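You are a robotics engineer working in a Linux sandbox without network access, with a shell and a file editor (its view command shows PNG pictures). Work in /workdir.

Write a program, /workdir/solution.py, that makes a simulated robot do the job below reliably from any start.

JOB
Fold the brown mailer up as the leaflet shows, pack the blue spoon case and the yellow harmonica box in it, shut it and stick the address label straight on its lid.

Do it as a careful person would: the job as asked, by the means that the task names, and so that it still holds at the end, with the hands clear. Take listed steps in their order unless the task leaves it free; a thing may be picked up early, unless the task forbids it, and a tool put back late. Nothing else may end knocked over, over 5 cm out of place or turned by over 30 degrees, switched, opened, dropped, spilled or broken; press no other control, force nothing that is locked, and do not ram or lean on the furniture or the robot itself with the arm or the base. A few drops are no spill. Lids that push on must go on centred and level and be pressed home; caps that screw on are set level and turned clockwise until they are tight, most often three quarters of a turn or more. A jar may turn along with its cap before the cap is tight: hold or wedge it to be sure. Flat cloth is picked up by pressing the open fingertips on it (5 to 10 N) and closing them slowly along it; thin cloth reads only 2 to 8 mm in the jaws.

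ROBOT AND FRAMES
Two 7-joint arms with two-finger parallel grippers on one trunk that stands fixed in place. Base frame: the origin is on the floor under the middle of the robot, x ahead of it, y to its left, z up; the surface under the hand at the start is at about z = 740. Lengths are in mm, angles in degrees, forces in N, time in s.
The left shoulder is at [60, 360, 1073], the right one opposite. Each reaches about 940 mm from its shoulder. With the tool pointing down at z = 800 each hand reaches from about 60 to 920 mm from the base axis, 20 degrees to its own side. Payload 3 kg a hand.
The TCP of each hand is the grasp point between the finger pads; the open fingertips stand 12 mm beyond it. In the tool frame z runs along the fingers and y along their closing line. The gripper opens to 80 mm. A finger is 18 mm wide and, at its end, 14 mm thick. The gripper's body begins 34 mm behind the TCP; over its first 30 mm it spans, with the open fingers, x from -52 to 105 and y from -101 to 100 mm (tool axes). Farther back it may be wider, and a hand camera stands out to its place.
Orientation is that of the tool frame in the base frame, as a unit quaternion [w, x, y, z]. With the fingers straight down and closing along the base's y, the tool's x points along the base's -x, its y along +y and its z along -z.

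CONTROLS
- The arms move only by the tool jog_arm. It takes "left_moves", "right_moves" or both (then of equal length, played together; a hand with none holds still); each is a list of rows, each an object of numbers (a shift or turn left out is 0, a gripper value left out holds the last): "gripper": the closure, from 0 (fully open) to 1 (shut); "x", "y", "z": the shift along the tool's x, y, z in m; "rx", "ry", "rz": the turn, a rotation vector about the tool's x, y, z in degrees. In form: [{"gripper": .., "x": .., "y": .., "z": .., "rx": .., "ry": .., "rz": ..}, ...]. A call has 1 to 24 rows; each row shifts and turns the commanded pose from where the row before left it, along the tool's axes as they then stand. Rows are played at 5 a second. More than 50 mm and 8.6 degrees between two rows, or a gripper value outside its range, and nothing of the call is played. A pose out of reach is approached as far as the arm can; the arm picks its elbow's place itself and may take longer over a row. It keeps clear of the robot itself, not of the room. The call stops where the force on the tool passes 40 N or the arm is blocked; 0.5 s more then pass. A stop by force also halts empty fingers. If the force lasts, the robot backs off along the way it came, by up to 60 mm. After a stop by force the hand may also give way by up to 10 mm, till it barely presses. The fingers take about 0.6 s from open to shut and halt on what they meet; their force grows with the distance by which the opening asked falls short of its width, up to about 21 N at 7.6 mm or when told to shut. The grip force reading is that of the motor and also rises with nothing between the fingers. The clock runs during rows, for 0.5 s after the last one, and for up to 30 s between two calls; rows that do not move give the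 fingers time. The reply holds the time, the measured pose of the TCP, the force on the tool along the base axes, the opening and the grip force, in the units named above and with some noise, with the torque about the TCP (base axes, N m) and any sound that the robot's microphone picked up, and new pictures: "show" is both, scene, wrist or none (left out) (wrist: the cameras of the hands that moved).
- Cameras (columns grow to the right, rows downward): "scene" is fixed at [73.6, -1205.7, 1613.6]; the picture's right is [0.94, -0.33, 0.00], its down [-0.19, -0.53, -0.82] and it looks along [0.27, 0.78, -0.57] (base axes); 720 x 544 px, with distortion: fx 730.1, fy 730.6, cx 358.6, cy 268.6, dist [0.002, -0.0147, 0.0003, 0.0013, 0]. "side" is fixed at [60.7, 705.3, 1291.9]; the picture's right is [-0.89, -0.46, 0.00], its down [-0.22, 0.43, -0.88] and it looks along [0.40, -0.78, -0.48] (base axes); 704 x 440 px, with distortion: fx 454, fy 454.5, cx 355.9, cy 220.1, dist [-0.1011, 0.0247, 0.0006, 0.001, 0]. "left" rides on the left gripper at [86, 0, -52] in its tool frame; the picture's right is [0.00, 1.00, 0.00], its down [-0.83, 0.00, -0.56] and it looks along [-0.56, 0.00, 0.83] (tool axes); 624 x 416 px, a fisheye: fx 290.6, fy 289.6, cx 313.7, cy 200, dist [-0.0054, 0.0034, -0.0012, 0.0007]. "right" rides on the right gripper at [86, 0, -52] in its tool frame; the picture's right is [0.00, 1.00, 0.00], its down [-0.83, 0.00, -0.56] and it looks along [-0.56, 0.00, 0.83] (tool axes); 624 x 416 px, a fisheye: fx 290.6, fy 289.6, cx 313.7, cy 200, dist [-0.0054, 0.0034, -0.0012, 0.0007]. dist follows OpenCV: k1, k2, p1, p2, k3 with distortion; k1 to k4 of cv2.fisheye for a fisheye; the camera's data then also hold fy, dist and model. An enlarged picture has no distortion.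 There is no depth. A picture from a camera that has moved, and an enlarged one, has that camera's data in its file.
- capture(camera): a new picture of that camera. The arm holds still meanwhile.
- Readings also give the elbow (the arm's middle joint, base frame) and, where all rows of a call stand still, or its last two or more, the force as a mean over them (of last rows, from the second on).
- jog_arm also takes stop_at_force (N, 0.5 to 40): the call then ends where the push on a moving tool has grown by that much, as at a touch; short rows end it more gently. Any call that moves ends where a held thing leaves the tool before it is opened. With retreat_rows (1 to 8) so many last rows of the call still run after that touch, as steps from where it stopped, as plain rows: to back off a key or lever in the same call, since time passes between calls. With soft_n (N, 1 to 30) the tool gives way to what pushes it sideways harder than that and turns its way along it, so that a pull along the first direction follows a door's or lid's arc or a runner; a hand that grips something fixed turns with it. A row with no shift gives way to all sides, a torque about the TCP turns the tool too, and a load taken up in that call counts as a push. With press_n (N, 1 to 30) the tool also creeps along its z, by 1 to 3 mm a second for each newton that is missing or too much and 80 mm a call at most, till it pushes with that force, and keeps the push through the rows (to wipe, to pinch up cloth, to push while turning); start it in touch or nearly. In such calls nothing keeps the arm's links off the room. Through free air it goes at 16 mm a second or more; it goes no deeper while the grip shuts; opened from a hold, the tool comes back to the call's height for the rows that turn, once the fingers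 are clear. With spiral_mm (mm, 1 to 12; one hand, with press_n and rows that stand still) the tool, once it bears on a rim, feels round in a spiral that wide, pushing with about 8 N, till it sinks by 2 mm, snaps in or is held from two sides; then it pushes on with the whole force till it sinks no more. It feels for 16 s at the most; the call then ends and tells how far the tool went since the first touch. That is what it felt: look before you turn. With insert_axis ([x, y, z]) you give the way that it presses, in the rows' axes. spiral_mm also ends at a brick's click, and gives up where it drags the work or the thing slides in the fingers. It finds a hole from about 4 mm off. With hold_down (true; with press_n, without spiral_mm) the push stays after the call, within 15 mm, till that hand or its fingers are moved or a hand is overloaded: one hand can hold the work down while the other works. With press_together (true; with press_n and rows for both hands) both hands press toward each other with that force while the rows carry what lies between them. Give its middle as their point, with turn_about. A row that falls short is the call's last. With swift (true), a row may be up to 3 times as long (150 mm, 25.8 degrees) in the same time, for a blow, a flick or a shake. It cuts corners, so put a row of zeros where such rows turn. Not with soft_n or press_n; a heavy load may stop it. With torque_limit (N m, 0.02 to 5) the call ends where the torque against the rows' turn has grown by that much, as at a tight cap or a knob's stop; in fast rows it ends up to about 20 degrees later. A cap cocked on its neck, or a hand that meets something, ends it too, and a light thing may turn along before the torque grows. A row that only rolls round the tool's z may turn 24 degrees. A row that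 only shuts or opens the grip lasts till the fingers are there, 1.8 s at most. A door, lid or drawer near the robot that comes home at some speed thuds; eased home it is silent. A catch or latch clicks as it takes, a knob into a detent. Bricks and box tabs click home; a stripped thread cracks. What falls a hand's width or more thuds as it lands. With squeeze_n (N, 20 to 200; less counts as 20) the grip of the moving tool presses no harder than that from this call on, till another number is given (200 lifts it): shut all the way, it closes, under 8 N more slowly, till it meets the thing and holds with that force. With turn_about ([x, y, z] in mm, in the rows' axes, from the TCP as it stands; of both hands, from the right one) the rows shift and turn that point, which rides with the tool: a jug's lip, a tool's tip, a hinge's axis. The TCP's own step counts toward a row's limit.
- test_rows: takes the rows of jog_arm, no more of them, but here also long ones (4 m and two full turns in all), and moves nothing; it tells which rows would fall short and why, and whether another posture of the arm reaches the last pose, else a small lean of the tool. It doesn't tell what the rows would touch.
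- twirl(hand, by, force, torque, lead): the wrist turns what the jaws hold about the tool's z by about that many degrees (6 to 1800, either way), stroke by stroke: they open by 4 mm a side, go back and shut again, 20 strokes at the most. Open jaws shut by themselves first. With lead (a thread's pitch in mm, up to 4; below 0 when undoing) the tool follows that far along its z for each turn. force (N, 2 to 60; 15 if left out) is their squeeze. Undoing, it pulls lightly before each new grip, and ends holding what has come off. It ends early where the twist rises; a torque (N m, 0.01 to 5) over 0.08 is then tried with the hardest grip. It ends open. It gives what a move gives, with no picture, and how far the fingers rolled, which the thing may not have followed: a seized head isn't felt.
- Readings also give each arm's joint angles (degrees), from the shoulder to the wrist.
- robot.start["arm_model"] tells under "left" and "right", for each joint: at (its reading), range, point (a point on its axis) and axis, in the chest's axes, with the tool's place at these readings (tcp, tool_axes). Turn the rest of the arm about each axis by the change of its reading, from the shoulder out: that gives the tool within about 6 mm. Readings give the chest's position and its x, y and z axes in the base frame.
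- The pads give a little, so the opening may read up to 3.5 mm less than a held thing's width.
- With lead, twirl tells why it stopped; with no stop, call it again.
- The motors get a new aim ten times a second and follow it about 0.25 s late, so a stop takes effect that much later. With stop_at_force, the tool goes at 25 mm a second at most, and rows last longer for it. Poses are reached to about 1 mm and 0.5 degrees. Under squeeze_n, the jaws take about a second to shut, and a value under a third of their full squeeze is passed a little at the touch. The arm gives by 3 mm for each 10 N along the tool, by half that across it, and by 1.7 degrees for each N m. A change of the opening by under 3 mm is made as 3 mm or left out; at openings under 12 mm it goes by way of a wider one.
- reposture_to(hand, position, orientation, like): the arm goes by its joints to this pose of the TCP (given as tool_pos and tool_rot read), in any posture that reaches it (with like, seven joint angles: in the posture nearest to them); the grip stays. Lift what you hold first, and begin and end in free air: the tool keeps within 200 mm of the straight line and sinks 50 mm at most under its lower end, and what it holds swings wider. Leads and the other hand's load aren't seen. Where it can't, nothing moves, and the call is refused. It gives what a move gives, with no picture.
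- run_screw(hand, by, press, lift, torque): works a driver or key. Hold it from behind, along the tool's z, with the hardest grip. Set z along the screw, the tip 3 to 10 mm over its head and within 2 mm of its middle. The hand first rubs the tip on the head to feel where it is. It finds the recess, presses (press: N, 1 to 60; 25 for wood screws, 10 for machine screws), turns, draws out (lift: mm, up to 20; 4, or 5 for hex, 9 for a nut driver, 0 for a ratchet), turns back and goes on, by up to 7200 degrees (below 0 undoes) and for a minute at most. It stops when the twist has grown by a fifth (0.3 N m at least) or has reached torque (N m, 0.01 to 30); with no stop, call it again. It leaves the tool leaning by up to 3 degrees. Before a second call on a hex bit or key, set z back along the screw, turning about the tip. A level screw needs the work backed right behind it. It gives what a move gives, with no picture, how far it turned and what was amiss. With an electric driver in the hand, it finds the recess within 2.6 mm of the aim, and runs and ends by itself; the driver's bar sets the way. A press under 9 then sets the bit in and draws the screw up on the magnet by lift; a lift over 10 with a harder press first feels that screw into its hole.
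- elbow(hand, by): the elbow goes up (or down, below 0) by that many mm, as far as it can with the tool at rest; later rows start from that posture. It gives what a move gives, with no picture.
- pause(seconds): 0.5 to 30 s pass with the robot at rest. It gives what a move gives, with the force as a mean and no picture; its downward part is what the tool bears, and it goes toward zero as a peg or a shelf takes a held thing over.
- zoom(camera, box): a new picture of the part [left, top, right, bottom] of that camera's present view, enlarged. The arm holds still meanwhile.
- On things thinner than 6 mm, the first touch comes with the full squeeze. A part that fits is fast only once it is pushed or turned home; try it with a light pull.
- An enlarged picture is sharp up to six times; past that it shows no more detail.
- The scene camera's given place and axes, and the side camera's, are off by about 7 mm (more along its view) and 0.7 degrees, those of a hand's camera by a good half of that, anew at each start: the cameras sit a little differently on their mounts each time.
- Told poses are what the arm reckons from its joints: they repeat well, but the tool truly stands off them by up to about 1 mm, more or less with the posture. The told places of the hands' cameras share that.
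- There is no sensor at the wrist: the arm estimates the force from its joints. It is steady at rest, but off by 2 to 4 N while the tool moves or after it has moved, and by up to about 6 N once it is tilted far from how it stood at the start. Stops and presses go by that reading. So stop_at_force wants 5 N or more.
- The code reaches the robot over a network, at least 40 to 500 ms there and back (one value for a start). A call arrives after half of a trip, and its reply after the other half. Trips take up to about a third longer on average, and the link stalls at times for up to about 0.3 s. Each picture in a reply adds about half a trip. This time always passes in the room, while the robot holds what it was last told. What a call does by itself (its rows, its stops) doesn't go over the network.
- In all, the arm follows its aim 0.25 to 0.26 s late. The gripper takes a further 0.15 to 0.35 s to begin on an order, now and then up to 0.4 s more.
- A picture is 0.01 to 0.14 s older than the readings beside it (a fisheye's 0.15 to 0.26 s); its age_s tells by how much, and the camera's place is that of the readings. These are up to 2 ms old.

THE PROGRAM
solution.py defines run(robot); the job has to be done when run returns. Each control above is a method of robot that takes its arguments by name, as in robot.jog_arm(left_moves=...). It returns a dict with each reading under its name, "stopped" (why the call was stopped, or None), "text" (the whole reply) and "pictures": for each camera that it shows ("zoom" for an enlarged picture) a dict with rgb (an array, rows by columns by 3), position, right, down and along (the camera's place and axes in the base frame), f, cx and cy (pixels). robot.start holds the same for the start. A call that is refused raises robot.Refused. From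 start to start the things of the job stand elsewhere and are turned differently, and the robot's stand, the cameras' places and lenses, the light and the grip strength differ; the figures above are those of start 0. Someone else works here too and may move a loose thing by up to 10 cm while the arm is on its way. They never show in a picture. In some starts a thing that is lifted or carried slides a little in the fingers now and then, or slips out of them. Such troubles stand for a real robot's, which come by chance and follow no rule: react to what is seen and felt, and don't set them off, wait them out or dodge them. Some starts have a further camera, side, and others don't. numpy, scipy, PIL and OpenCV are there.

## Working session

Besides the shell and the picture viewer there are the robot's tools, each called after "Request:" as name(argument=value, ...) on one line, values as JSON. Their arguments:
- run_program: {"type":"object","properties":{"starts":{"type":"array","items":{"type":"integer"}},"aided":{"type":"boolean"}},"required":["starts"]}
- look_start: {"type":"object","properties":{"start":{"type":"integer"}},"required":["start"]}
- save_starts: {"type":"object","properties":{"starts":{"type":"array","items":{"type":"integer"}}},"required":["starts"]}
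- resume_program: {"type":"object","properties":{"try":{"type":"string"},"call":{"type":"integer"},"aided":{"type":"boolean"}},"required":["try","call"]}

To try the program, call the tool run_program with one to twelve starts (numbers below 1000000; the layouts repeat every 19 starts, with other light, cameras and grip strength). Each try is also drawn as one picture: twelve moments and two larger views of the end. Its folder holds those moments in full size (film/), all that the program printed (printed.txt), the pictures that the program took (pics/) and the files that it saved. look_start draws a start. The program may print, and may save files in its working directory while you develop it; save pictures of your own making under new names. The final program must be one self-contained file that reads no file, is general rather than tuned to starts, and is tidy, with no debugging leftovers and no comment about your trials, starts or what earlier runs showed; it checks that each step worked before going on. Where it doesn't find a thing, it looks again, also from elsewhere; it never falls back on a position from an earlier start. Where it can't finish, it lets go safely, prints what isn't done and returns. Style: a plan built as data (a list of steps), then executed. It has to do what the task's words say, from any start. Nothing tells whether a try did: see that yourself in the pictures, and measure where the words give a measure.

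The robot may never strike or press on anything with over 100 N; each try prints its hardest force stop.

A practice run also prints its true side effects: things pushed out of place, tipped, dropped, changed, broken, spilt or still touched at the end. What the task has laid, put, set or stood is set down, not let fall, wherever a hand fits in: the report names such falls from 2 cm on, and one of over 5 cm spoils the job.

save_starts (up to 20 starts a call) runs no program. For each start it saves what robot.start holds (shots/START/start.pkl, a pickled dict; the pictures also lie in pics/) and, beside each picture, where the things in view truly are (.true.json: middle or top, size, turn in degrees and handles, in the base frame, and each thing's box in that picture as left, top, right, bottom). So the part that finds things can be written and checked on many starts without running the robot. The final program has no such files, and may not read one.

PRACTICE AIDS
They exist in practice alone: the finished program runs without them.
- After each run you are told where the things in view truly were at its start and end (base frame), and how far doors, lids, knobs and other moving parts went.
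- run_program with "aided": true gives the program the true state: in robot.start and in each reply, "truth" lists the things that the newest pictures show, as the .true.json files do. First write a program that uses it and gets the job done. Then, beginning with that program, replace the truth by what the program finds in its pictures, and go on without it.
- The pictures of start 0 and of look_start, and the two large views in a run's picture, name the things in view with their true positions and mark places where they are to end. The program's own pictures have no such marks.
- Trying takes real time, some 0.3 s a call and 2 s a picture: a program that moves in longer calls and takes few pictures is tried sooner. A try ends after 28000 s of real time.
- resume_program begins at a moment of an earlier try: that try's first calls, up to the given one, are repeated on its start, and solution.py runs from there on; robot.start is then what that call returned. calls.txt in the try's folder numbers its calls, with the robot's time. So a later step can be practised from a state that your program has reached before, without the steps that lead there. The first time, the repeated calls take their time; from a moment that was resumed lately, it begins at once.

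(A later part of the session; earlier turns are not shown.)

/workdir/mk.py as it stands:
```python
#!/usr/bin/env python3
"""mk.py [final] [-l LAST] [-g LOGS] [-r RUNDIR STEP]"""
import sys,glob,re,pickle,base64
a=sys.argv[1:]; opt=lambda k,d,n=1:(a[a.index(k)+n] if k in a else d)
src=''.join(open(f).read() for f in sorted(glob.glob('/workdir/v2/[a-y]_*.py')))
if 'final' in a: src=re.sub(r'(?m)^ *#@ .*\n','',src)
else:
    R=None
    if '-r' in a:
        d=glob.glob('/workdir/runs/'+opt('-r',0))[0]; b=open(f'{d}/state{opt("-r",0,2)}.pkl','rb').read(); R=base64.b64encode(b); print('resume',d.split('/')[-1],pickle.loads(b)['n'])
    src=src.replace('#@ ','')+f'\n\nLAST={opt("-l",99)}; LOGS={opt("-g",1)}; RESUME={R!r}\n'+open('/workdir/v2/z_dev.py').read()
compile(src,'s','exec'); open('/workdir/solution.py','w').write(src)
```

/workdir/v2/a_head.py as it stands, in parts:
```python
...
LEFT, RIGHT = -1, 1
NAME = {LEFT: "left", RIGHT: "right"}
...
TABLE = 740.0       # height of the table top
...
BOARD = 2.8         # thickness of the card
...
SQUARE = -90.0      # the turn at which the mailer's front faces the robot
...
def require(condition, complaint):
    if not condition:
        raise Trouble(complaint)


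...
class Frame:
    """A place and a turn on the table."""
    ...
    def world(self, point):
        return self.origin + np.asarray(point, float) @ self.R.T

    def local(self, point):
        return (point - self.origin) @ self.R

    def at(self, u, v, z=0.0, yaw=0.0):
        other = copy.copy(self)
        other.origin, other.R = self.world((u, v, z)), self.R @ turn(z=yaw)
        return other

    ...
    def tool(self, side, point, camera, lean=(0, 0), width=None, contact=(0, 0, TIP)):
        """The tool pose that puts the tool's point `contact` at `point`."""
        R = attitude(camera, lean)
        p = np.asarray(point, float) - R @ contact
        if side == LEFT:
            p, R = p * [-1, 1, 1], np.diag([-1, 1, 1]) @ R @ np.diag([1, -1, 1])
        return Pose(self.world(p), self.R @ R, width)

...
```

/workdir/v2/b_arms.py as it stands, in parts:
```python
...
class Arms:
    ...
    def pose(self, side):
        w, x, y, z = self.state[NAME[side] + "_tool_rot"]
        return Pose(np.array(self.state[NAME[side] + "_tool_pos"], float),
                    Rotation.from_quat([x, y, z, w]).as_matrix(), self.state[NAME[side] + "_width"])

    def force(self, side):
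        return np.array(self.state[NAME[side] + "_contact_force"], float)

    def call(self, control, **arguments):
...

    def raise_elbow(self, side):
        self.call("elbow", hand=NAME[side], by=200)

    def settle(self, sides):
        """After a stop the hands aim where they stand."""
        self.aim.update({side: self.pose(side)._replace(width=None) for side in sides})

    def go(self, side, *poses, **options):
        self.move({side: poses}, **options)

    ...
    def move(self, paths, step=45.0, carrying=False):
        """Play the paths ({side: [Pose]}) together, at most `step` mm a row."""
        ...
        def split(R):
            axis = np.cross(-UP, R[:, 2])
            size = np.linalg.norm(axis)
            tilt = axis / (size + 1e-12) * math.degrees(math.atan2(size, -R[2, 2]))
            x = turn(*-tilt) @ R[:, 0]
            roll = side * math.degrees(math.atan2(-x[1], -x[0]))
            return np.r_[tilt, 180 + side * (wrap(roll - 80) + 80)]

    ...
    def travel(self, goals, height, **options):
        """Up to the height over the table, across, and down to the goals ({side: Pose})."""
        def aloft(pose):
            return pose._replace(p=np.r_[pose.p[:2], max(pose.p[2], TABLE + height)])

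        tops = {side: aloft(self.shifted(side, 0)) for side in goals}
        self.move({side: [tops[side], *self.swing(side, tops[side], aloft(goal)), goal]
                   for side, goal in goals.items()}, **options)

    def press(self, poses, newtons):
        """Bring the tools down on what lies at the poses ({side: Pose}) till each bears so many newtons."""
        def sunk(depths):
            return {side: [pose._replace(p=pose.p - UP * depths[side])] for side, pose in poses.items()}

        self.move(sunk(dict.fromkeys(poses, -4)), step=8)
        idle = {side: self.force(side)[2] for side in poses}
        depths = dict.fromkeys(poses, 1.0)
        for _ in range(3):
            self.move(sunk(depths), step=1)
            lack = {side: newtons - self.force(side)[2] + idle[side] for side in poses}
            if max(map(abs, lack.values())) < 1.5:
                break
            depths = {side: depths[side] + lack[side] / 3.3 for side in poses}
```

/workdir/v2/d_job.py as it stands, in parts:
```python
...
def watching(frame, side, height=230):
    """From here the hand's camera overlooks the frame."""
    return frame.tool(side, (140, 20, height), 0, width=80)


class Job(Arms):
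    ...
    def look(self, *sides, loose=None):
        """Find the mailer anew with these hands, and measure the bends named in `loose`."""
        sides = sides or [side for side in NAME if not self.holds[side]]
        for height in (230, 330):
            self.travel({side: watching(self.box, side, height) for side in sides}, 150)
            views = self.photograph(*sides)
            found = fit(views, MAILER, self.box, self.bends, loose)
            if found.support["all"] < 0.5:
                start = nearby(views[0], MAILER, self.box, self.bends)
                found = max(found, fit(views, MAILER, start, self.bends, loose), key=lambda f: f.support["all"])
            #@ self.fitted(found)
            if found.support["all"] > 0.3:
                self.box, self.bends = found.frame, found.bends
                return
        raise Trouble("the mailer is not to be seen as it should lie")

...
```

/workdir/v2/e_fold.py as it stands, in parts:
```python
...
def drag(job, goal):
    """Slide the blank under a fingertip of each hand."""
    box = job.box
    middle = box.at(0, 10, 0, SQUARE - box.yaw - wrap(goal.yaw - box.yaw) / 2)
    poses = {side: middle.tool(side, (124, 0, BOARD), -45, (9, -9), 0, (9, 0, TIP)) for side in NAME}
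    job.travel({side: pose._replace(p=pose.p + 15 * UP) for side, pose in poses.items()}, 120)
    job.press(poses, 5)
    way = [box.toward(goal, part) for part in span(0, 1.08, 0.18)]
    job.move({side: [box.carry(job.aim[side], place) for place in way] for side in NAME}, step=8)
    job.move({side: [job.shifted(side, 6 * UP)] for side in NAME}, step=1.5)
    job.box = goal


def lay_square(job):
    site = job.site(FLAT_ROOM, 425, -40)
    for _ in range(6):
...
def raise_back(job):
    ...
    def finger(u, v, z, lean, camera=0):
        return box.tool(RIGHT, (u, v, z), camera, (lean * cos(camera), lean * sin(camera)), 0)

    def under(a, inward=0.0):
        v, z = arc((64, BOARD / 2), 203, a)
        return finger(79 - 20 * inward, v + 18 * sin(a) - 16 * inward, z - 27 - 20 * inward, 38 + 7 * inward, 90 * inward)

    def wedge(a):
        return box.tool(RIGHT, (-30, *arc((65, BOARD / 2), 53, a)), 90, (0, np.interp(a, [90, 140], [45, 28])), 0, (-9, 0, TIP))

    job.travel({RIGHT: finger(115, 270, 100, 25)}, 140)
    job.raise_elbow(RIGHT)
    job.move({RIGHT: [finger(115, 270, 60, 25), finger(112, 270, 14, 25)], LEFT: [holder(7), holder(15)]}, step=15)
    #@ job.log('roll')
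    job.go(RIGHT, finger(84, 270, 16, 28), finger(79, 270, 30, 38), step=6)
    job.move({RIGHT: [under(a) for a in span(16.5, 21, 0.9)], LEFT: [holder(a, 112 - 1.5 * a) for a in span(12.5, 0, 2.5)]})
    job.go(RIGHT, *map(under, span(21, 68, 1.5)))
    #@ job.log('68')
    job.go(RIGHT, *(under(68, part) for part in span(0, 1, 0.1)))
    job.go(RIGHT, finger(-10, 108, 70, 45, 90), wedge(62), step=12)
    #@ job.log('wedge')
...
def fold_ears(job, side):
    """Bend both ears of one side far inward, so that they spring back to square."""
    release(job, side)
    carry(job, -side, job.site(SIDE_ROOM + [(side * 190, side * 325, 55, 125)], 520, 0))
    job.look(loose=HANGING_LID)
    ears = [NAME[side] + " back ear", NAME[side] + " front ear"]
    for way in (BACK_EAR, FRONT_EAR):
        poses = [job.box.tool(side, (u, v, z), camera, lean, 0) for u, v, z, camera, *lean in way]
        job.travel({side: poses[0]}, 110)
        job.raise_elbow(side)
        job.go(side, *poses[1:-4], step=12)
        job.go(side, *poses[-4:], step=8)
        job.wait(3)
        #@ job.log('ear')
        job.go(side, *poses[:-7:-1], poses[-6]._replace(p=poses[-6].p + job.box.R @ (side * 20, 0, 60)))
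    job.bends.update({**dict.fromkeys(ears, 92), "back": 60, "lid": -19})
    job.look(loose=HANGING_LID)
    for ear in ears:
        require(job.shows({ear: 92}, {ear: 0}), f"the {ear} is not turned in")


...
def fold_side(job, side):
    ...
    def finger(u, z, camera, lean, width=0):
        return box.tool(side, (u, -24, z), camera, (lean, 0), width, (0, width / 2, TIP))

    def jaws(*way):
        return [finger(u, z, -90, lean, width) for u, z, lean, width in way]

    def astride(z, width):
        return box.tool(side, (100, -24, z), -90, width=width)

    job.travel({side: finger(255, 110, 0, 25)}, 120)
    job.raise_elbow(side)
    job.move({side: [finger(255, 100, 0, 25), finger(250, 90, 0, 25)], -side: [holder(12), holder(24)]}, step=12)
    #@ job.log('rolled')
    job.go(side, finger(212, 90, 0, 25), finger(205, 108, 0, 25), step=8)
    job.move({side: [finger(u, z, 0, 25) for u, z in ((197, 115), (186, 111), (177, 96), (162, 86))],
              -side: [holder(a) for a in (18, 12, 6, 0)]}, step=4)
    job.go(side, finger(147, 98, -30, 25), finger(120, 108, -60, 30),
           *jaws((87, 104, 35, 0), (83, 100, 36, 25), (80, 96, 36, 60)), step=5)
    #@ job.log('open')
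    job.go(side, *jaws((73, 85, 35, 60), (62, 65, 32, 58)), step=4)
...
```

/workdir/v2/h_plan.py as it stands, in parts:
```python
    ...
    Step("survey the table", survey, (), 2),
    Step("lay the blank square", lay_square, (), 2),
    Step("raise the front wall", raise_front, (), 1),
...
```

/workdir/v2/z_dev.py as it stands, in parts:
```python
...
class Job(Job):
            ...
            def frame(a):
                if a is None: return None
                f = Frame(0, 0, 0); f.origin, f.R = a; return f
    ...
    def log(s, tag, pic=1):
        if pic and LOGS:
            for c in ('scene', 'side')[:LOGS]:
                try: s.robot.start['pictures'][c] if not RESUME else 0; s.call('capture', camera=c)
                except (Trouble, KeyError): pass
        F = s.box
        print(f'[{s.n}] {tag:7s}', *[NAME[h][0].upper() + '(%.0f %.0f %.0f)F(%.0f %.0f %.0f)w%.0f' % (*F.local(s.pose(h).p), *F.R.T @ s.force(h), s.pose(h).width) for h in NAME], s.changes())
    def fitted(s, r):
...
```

Request:
run_program(starts=[29,19], aided=true)

```text
start 29: the program ran to its end; ended at 192 s after 113 calls; force stops 1, the hardest at 40 N; side effects: sold box front is still touched; sold box right back ear is still touched; picture: runs/071_start29/film.png
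truly, at the start (base frame, mm): brown mailer middle [423.0, 21.0, 741.0], turned -108.0 degrees; blue spoon case middle [384.0, 392.0, 756.0], turned -146.0 degrees; brown mailer inside top [426.0, 20.0, 743.0], turned -108.0 degrees; yellow harmonica box middle [429.0, 317.0, 757.0], turned -153.0 degrees; address label middle [398.0, -409.0, 815.0], turned -118.0 degrees; brown mailer right lid wing middle [566.0, -145.0, 741.0], turned to 0.0 degrees (shut 90.0, open 0.0); brown mailer tuck flap middle [683.0, -63.0, 741.0], turned to -0.0 degrees (shut 90.0, open 0.0); brown mailer lid middle [599.0, -36.0, 741.0], turned to 0.0 degrees (shut 90.0, open 0.0); brown mailer left inner wall middle [484.0, 210.0, 741.0], turned to 0.0 degrees (shut 90.0, open 0.0); sold tray middle [407.0, 354.0, 745.0], turned -149.0 degrees; brown mailer right back ear middle [471.0, -129.0, 741.0], turned to 0.0 degrees (shut 90.0, open 0.0); mailer leaflet middle [856.0, -1.0, 873.0], turned -94.0 degrees; brown mailer left wall top middle [474.0, 179.0, 741.0], turned to 0.0 degrees (shut 90.0, open 0.0); brown mailer back wall middle [512.0, -7.0, 741.0], turned to -0.0 degrees (shut 90.0, open 0.0); brown mailer left back ear middle [550.0, 115.0, 741.0], turned to 0.0 degrees (shut 90.0, open 0.0); brown mailer left outer wall middle [464.0, 148.0, 741.0], turned to 0.0 degrees (shut 90.0, open 0.0)
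truly, at the end (base frame, mm): brown mailer middle [521.0, 1.0, 742.0], turned -89.0 degrees; blue spoon case middle [384.0, 392.0, 756.0], turned -146.0 degrees; brown mailer inside top [525.0, 1.0, 744.0], turned -89.0 degrees; yellow harmonica box middle [429.0, 317.0, 757.0], turned -153.0 degrees; address label middle [398.0, -409.0, 815.0], turned -118.0 degrees; brown mailer right back ear middle [570.0, -89.0, 778.0], turned to 109.5 degrees (shut 90.0, open 0.0); brown mailer left front ear middle [444.0, 126.0, 769.0], turned to -24.0 degrees (shut 90.0, open 0.0); brown mailer right outer wall middle [523.0, -132.0, 743.0], turned to 0.1 degrees (shut 90.0, open 0.0); brown mailer front wall middle [457.0, 0.0, 771.0], turned to 88.9 degrees (shut 90.0, open 0.0); brown mailer right wall top middle [523.0, -165.0, 743.0], turned to 0.2 degrees (shut 90.0, open 0.0); brown mailer left outer wall middle [520.0, 134.0, 742.0], turned to 0.9 degrees (shut 90.0, open 0.0); brown mailer right lid wing middle [635.0, -111.0, 855.0], turned to 1.0 degrees (shut 90.0, open 0.0); brown mailer right inner wall middle [524.0, -198.0, 744.0], turned to 0.0 degrees (shut 90.0, open 0.0); brown mailer right front ear middle [447.0, -126.0, 771.0], turned to -24.0 degrees (shut 90.0, open 0.0); brown mailer back wall middle [595.0, 2.0, 770.0], turned to 70.6 degrees (shut 90.0, open 0.0); brown mailer left wall top middle [519.0, 166.0, 742.0], turned to 1.1 degrees (shut 90.0, open 0.0)
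truly, parts that move: brown mailer right lid wing turns from 90 (shut) to 0 (open) degrees: 0 at the start, -4.4 to 1 on the way, 1 at the end; brown mailer tuck flap turns from 90 (shut) to 0 (open) degrees: -0 at the start, -0 to 1 on the way, 0.9 at the end; brown mailer lid turns from 90 (shut) to 0 (open) degrees: 0 at the start, -38.8 to 59.4 on the way, -7.6 at the end; brown mailer left inner wall turns from 90 (shut) to 0 (open) degrees: 0 at the start, 0 to 2.3 on the way, 1.2 at the end; brown mailer right back ear turns from 90 (shut) to 0 (open) degrees: 0 at the start, 0 to 109.6 on the way, 109.5 at the end; brown mailer left wall top turns from 90 (shut) to 0 (open) degrees: 0 at the start, 0 to 2.7 on the way, 1.1 at the end; brown mailer back wall turns from 90 (shut) to 0 (open) degrees: -0 at the start, -0 to 132.5 on the way, 70.6 at the end; brown mailer left back ear turns from 90 (shut) to 0 (open) degrees: 0 at the start, 0 to 2.9 on the way, 0.1 at the end
limit at 40 N (the readings are from after the stop); the commanded pose is now the measured one
lay the blank square: stopped in row 11 (left hand): the force on the tool passed its limit at 40 N (the readings are from after the stop); the commanded pose is now the measured one
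   at ['lay_square:625', 'drag:614', 'move:191']
[23] FAILED  L(-73 -16 17)F(-2 -0 3)w9 R(149 75 17)F(2 1 1)w0 box(35 15 1|11|0) 
      site [424. -40.] blocked 0
[27] look    sup 0.96 moved(36 15|10.7) | box(-1 1 1|0|0) 
[36] look    sup 0.92 moved(-1 1|-0.9) | box(-1 0 2|-0|0) 
== 2 raise the front wall (call 36, 57 s)
[39] down    L(1 -139 13)F(-2 -1 13)w0 R(-0 32 18)F(4 -2 15)w60 box(-1 0 1|-0|0) 
[53] load    L(1 -124 14)F(1 -10 3)w0 R(-1 36 18)F(1 6 11)w60 box(-1 7 1|1|0) 
[56] lift    L(0 -110 50)F(0 -13 5)w0 R(-1 37 18)F(1 9 11)w60 box(-2 9 1|-0|0) fron=38
[62] over    L(1 -35 29)F(-4 -5 22)w0 R(-1 35 18)F(2 6 13)w60 box(-2 7 1|-0|0) lfear=-52 rfear=-52 fron=153
[69] look    sup 0.93 moved(-2 5|0.0) fron~85 lfear~-27 rfear~-26 | box(-1 0 1|-0|0) lfear=-24 rfear=-24 fron=87
      shows front 0.27 of 10454
== 3 raise the back wall (call 69, 112 s)
      site [412. -40.] blocked 0
[73] pinch   L(-76 -63 46)F(-0 1 1)w3 R(141 15 242)F(1 -0 0)w80 box(-1 1 2|-0|0) fron=90
[77] look    sup 0.71 moved(-0 2|0.1) | box(0 0 2|1|0) 
[82] roll    L(-91 -66 66)F(0 -0 1)w3 R(118 270 26)F(4 -2 3)w0 box(-7 -1 36|1|12) rwing=-4 ltop=3 lbear=3 lwall=5
[88] 68      L(-76 -49 44)F(-3 -2 2)w3 R(88 157 172)F(5 2 2)w0 box(-1 -1 15|1|11) rwing=-2 lid=52 back=15 lwall=1 fron=123
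[92] wedge   L(-78 -52 42)F(-7 -12 2)w3 R(-28 114 57)F(7 16 14)w0 box(-4 -3 2|3|0) lid=49 back=50 fron=115
[97] over    L(-76 -76 46)F(-3 -9 3)w3 R(-31 41 46)F(4 10 15)w0 box(0 -3 1|-0|0) lid=-39 back=132 lbear=0 fron=79
[103] look    sup 0.59 moved(-1 -1|-0.0) lid~-7 tuck~1 | box(1 1 2|-0|0) lid=-8 back=70 fron=88
      shows back 0.56 of 16792
== 4 turn in the right ears (call 103, 174 s)
      site [520.   0.] blocked 0
[107] look    sup 0.58 moved(-0 -0|0.1) lid~-6 tuck~-1 | box(0 1 2|-0|0) 
  TEXT[111] right hand out of reach, approached as far as the arm can: row 3 (row 3: the arm would meet the other arm; short by 6.0 mm and 4.0 degrees)
turn in the right ears: an arm fell short of its pose
   at ['fold_ears:777', 'go:166', 'move:191']
[113] FAILED  L(-76 -65 46)F(0 -1 7)w3 R(103 34 49)F(2 -1 1)w0 box(-1 1 2|1|0) rbear=110
Not done: turn in the right ears; turn in the left ears; fold the right side; fold the left side

start 19: the program ran to its end; ended at 45 s after 29 calls; force stops 0; side effects: none; picture: runs/071_start19/film.png
truly, at the start (base frame, mm): brown mailer middle [456.0, -198.0, 741.0], turned -41.0 degrees; blue spoon case middle [379.0, 305.0, 756.0], turned -179.0 degrees; brown mailer inside top [458.0, -195.0, 743.0], turned -41.0 degrees; yellow harmonica box middle [376.0, 217.0, 757.0], turned 174.0 degrees; address label middle [411.0, -522.0, 815.0], turned -59.0 degrees; label feeder middle [442.0, -503.0, 777.0], turned -59.0 degrees; brown mailer right front ear middle [492.0, -352.0, 741.0], turned to -0.0 degrees (shut 90.0, open 0.0); brown mailer right inner wall middle [605.0, -328.0, 741.0], turned to 0.0 degrees (shut 90.0, open 0.0); brown mailer right wall top middle [581.0, -307.0, 741.0], turned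 to 0.0 degrees (shut 90.0, open 0.0); brown mailer right outer wall middle [556.0, -285.0, 741.0], turned to 0.0 degrees (shut 90.0, open 0.0); brown mailer left lid wing middle [493.0, 18.0, 741.0], turned to 0.0 degrees (shut 90.0, open 0.0); brown mailer left back ear middle [420.0, -44.0, 741.0], turned to 0.0 degrees (shut 90.0, open 0.0); brown mailer front wall middle [394.0, -268.0, 741.0], turned to 0.0 degrees (shut 90.0, open 0.0); brown mailer left inner wall middle [307.0, -67.0, 741.0], turned to 0.0 degrees (shut 90.0, open 0.0); brown mailer left wall top middle [331.0, -88.0, 741.0], turned to 0.0 degrees (shut 90.0, open 0.0); brown mailer right back ear middle [613.0, -213.0, 741.0], turned to 0.0 degrees (shut 90.0, open 0.0)
truly, at the end (base frame, mm): brown mailer middle [428.0, -113.0, 742.0], turned -74.0 degrees; blue spoon case middle [379.0, 305.0, 756.0], turned -179.0 degrees; brown mailer inside top [432.0, -112.0, 743.0], turned -74.0 degrees; yellow harmonica box middle [376.0, 217.0, 757.0], turned 174.0 degrees; address label middle [411.0, -522.0, 815.0], turned -59.0 degrees; brown mailer left back ear middle [482.0, 35.0, 742.0], turned to -0.0 degrees (shut 90.0, open 0.0); brown mailer right front ear middle [374.0, -262.0, 742.0], turned to 0.1 degrees (shut 90.0, open 0.0); brown mailer right outer wall middle [464.0, -241.0, 742.0], turned to 0.0 degrees (shut 90.0, open 0.0); brown mailer front wall middle [338.0, -139.0, 742.0], turned to 0.0 degrees (shut 90.0, open 0.0); brown mailer right wall top middle [473.0, -273.0, 742.0], turned to 0.0 degrees (shut 90.0, open 0.0); brown mailer left outer wall middle [392.0, 15.0, 742.0], turned to 0.0 degrees (shut 90.0, open 0.0); brown mailer left wall top middle [383.0, 46.0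, 742.0], turned to 0.1 degrees (shut 90.0, open 0.0); brown mailer left inner wall middle [374.0, 77.0, 742.0], turned to 0.0 degrees (shut 90.0, open 0.0); brown mailer left lid wing middle [577.0, 47.0, 742.0], turned to 0.1 degrees (shut 90.0, open 0.0); brown mailer right inner wall middle [481.0, -304.0, 742.0], turned to 0.0 degrees (shut 90.0, open 0.0); brown mailer right back ear middle [551.0, -212.0, 742.0], turned to 0.1 degrees (shut 90.0, open 0.0)
truly, parts that move: brown mailer right front ear turns from 90 (shut) to 0 (open) degrees: -0 at the start, -0 to 0.1 on the way, 0.1 at the end; brown mailer right inner wall turns from 90 (shut) to 0 (open) degrees: 0 at the start, 0 to 0 on the way, 0 at the end; brown mailer right wall top turns from 90 (shut) to 0 (open) degrees: 0 at the start, 0 to 0 on the way, 0 at the end; brown mailer right outer wall turns from 90 (shut) to 0 (open) degrees: 0 at the start, 0 to 0 on the way, 0 at the end; brown mailer left lid wing turns from 90 (shut) to 0 (open) degrees: 0 at the start, 0 to 0.1 on the way, 0.1 at the end; brown mailer left back ear turns from 90 (shut) to 0 (open) degrees: 0 at the start, 0 to 0 on the way, -0 at the end; brown mailer front wall turns from 90 (shut) to 0 (open) degrees: 0 at the start, 0 to 0.1 on the way, 0 at the end; brown mailer left inner wall turns from 90 (shut) to 0 (open) degrees: 0 at the start, 0 to 0 on the way, 0 at the end
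== 0 survey the table (call 0, 0 s)
[13] look    sup 0.93 moved(-0 2|0.1) | box(0 -1 1|0|0) 
      trims [-0.   2.3 -0.6  0.1  0.2  0.1] [-1.7  0.1  1.2  0.  -0.3 -0.1]
[13] the spoon case off (-1.6 1.6 11.0|0.4) tilt 0
[13] the harmonica box off (0.7 -0.1 12.0|0.1) tilt 0
[13] the label off (-0.9 1.5 0.0|0.2) tilt 0
== 1 lay the blank square (call 13, 17 s)
      site [424. -80.] blocked 0
[17] look    sup 0.89 moved(0 -0|0.1) | box(0 -1 1|0|0) 
  TEXT[24] right hand out of reach, approached as far as the arm can: row 8 (row 8: joint 5, 6 at its end (1 is at the shoulder); short by 10.0 mm and 6.0 degrees)
lay the blank square: an arm fell short of its pose
   at ['lay_square:622', 'look:525', 'travel:239']
[26] FAILED  L(-125 49 188)F(2 -2 -0)w80 R(111 -24 180)F(-0 0 -1)w80 box(31 3 2|15|0) 
      site [424. -80.] blocked 0
  TEXT[27] right hand out of reach, approached as far as the arm can: row 2 (row 2: joint 5, 6 at its end (1 is at the shoulder); short by 5.0 mm and 2.0 degrees)
lay the blank square: an arm fell short of its pose
   at ['lay_square:622', 'look:525', 'travel:239']
[29] FAILED  L(-125 45 192)F(1 -0 -1)w80 R(114 -23 181)F(0 -0 0)w80 box(31 3 2|15|0) 
Not done: lay the blank square; raise the front wall; raise the back wall; turn in the right ears; turn in the left ears; fold the right side; fold the left side
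```

```bash
cd /workdir; head -12 runs/071_start29/printed.txt | cut -c1-200; cat > dev/tr.py <<'E'
import sys,json,glob,numpy as np
np.set_printoptions(precision=0,suppress=True,linewidth=200)
d=glob.glob('/workdir/runs/'+sys.argv[1])[0]; a,b=int(sys.argv[2]),int(sys.argv[3]); H=sys.argv[4] if len(sys.argv)>4 else 'LR'
for l in open(d+'/trace.jsonl'):
    n,c,w,L,R=json.loads(l)
    if a<=n<=b and c not in('capture',):
        print(n,c[:3],[x for x in w if x.split(':')[0] not in('move','go','call','run','<module>')][-1],*[f'{k}{np.array(X[0]).round().astype(int)} F{np.array(X[2]).round().astype(int)} w{X[3]:.0f} q{np.array(X[4]).round().astype(int)}'.replace('  ',' ').replace('  ',' ').replace('[ ','[') for k,X in (('L',L),('R',R)) if k in H])
E
python3 dev/tr.py 071_start19 12 29 R; python3 dev/tr.py 071_start29 18 23 L;  python3 dev/tr.py 071_start29 104 112; cat dev/kin.py | head -40
```

```text
== 0 survey the table (call 0, 0 s)
[13] look    sup 0.96 moved(0 3|-0.0) | box(-1 1 1|0|0) 
      trims [ 2.7  1.   2.6 -0.3 -0.4 -0. ] [ 1.  -0.7  4.8 -0.2 -0.   0.5]
[13] the spoon case off (-2.1 -1.3 11.0|0.2) tilt 0
[13] the harmonica box off (-1.3 -0.5 12.0|0.7) tilt 0
[13] the label off (3.8 -1.0 0.0|0.2) tilt 0
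== 1 lay the blank square (call 13, 18 s)
      site [424. -40.] blocked 0
[17] look    sup 0.96 moved(-0 0|-0.0) | box(-0 1 1|0|0) 
  TEXT[21] stopped in row 11 (left hand): the force on the tool passed its limit at 40 N (the readings are from after the stop); the commanded pose is now the measured one
lay the blank square: stopped in row 11 (left hand): the force on the tool passed its limit at 40 N (the readings are from after the stop); the commanded pose is now the measured one
   at ['lay_square:625', 'drag:614', 'move:191']
14 jog travel:239 R[574 -273 982] F[-1 0 1] w80 q[11 2 -1 130 0 48 -129]
15 pau wait:156 R[574 -273 982] F[-1 0 1] w80 q[11 2 -1 130 0 48 -129]
18 jog travel:239 R[515 -297 771] F[0 0 0] w0 q[3 24 8 143 47 11 -105]
19 jog press:247 R[515 -296 760] F[0 0 0] w0 q[2 26 9 142 48 9 -107]
20 jog press:251 R[515 -296 757] F[-1 0 5] w0 q[1 26 10 142 49 9 -107]
21 jog drag:614 R[442 -245 757] F[3 -1 5] w0 q[-23 36 48 148 73 -21 -99]
22 jog drag:614 R[380 -181 757] F[2 -2 6] w0 q[-6 36 47 155 64 -33 -49]
23 jog drag:615 R[380 -180 761] F[-1 1 0] w0 q[-1 32 42 156 61 -28 -44]
24 jog travel:239 R[402 -194 920] F[0 0 -1] w80 q[-13 10 45 133 163 -33 -178]
27 jog travel:239 R[404 -196 921] F[0 0 0] w80 q[-14 10 45 132 164 -33 -181]
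18 jog travel:239 L[454 134 771] F[-1 -2 2] w0 q[15 25 18 149 25 -5 -50]
19 jog press:247 L[455 135 760] F[0 -1 2] w0 q[14 27 18 148 25 -6 -50]
20 jog press:251 L[455 135 757] F[-1 0 7] w0 q[14 28 18 148 25 -7 -50]
21 jog drag:614 L[429 95 757] F[0 2 3] w9 q[31 28 11 147 36 -9 -36]
104 jog carry:708 L[456 75 786] F[0 -2 6] w3 q[83 32 -42 136 71 28 -108] R[433 -179 982] F[0 0 0] w80 q[-39 -34 64 148 38 55 -93]
105 jog travel:239 L[456 76 786] F[-1 -1 7] w3 q[83 32 -42 136 71 28 -108] R[539 -140 982] F[0 -2 1] w80 q[-75 -22 97 128 28 53 -85]
106 pau wait:156 L[456 76 786] F[-1 -1 6] w3 q[83 32 -42 136 71 28 -108] R[539 -140 982] F[0 -2 0] w80 q[-75 -22 97 128 28 53 -85]
108 jog travel:239 L[456 76 786] F[0 -1 7] w3 q[83 32 -42 136 71 28 -108] R[629 -194 821] F[0 -2 0] w0 q[-128 -44 134 110 67 64 -113]
109 elb raise_elbow:159 L[456 76 786] F[-1 -1 7] w3 q[83 32 -42 136 71 28 -108] R[629 -194 821] F[-1 -2 1] w0 q[-147 -35 157 112 53 53 -107]
110 jog fold_ears:776 L[455 76 786] F[-1 0 7] w3 q[83 32 -42 136 70 28 -108] R[555 -113 789] F[0 -2 -1] w0 q[-105 -43 132 123 71 43 -66]
111 jog fold_ears:777 L[455 76 786] F[-1 0 7] w3 q[83 32 -42 136 70 28 -108] R[554 -103 789] F[-1 -2 1] w0 q[-104 -44 132 122 69 43 -58]
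import sys; sys.path.insert(0,'/workdir/dev')
from base import *
import pickle
MODEL=pickle.load(open('/workdir/shots/6/start.pkl','rb'))['arm_model']
LO,HI=np.array(MODEL['left']['range']).T
def _dh(a,d,al,th):
    ca,sa,ct,st=math.cos(al),math.sin(al),math.cos(th),math.sin(th)
    return np.array([[ct,-st,0,a],[st*ca,ct*ca,-sa,-d*sa],[st*sa,ct*sa,ca,d*ca],[0,0,0,1]])
H=math.pi/2
DH=[(0,333,0),(0,0,-H),(0,316,H),(82.5,0,H),(-82.5,384,-H),(0,0,H),(88,0,H)]
def chain(h,q):
    """frames of the seven links and the tool; q as read"""
    s=-1 if h=='left' else 1
    t=np.radians([s*q[0],q[1],s*q[2],-q[3],s*q[4],180-q[5],s*q[6]+45])
    T=np.eye(4); T[:3,3]=[60,360 if h=='left' else -360,740]; out=[]
    for (a,d,al),th in zip(DH,t): T=T@_dh(a,d,al,th); out.append(T)
    out.append(T@_dh(0,207,0,-math.pi/4+math.pi))
    return out
def fk(h,q):
    T=chain(h,q)[-1]; return T[:3,3],T[:3,:3]
def jac(h,q):
    F=chain(h,q); p=F[-1][:3,3]; s=-1 if h=='left' else 1
    sg=[s,1,s,-1,s,-1,s]
    J=np.array([np.r_[np.cross(g*T[:3,2],p-T[:3,3]),g*T[:3,2]*200] for T,g in zip(F,sg)]).T
    return J,F
def ik(h,q,P,R,rest=None,n=30,k=.1):
    q=np.array(q,float)
    for i in range(n):
        J,F=jac(h,q); T=F[-1]
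        e=np.r_[P-T[:3,3],Rot.from_matrix(R@T[:3,:3].T).as_rotvec()*200]
        if np.linalg.norm(e)<.02 and rest is None: break
        e*=min(1,60/(np.linalg.norm(e)+1e-9))
        free=np.ones(7)
        for _ in range(3):
            Jf=J*free; Ji=Jf.T@np.linalg.inv(Jf@Jf.T+4*np.eye(6))
            dq=np.degrees(Ji@e)
            if rest is not None and i<n-6: dq+=(np.eye(7)-Ji@Jf)@(free*(rest-q))*k
            bad=((q+dq<LO)|(q+dq>HI))&(free>0)
            if not bad.any(): break
            free[bad]=0
```

```bash
cd /workdir; cat > ed.py <<'E'
import glob
def rep(old,new,count=1):
    hits=[f for f in glob.glob('/workdir/v2/*.py') if old in open(f).read()]
    assert len(hits)==1,(len(hits),old[:70])
    s=open(hits[0]).read(); assert count==0 or s.count(old)==count,(s.count(old),old[:70]); open(hits[0],'w').write(s.replace(old,new))
def cut(start,end,new):
    hits=[f for f in glob.glob('/workdir/v2/*.py') if start in open(f).read()]
    assert len(hits)==1,(len(hits),start[:70])
    s=open(hits[0]).read(); a=s.index(start); b=s.index(end,a+1) if end else len(s); open(hits[0],'w').write(s[:a]+new+s[b:])
E
python3 - <<'E'
from ed import *
cut("    def raise_elbow","    def settle",'''    def joints(self, side):
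        return np.array(self.state[NAME[side] + "_joint angles"], float)

    def raise_elbow(self, side):
        """The elbow wanders as the hand turns; this brings it back over the arm."""
        if abs(self.joints(side)[2]) > 10:
            self.call("elbow", hand=NAME[side], by=200)

    def untwist(self, side, goal):
        """Go by the joints to a pose high in free air, if the arm has wound itself into a poor posture."""
        if max(abs(self.joints(side)[[2, 4]])) > 70:
            x, y, z, w = Rotation.from_matrix(goal.R).as_quat()
            self.call("reposture_to", hand=NAME[side], position=goal.p.tolist(), orientation=[w, x, y, z],
                      like=[20, 0, 0, 135, 0, 45, -70])
            self.settle([side])

''')
rep('''                   for side, goal in goals.items()}, **options)
''','''                   for side, goal in goals.items()}, **options)
        for side in goals:
            self.raise_elbow(side)
''')
rep('''    job.raise_elbow(RIGHT)
''','')
rep('''        job.raise_elbow(side)
        job.go(side, *poses[1:-4]''','''        job.go(side, *poses[1:-4]''')
rep('''    job.raise_elbow(side)
    job.move({side: [finger(255''','''    job.move({side: [finger(255''')
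rep('''        job.box = goal


def raise_back''','''        job.box = goal
    job.raise_elbow(side)


def raise_back''')
rep('''    return frame.tool(side, (140, 20, height), 0, width=80)''','''    x, y, _ = frame.world((0, 20, 0))
    return Frame(max(x, 440), y, SQUARE).tool(side, (140, 0, height), 0, width=80)''')
rep('''            self.travel({side: watching(self.box, side, height) for side in sides}, 150)
''','''            self.rise({side: watching(self.box, side, height) for side in sides})
''')
rep('''    def press(self''','''    def rise(self, goals):
        """Go up to poses high in free air ({side: Pose}), and end there in a good posture."""
        try:
            self.travel(goals, 150)
        except Trouble:
            require(all(self.pose(side).p[2] > TABLE + 130 for side in goals), "a hand cannot rise")
        for side, goal in goals.items():
            self.untwist(side, goal)
        if any(self.aim[side] is not goal for side, goal in goals.items()):
            self.travel(goals, 150)

    def press(self''')
rep("self.aim[side] is not goal for side, goal in goals.items()","self.aim[side].width is None for side in goals")
rep("box.at(0, 10, 0, SQUARE","box.at(0, 50, 0, SQUARE")
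rep("(124, 0, BOARD), -45, (9, -9), 0","(122, 0, BOARD), 0, (14, 0), 0")
rep('lay_square, (), 2','lay_square, (), 3')
rep("w%.0f' % (*F.local(s.pose(h).p), *F.R.T @ s.force(h), s.pose(h).width)","w%.0f q%.0f,%.0f,%.0f' % (*F.local(s.pose(h).p), *F.R.T @ s.force(h), s.pose(h).width, *s.joints(h)[[2, 4, 5]])")
E
./mk.py -g 1
```

```text
(no output)
```

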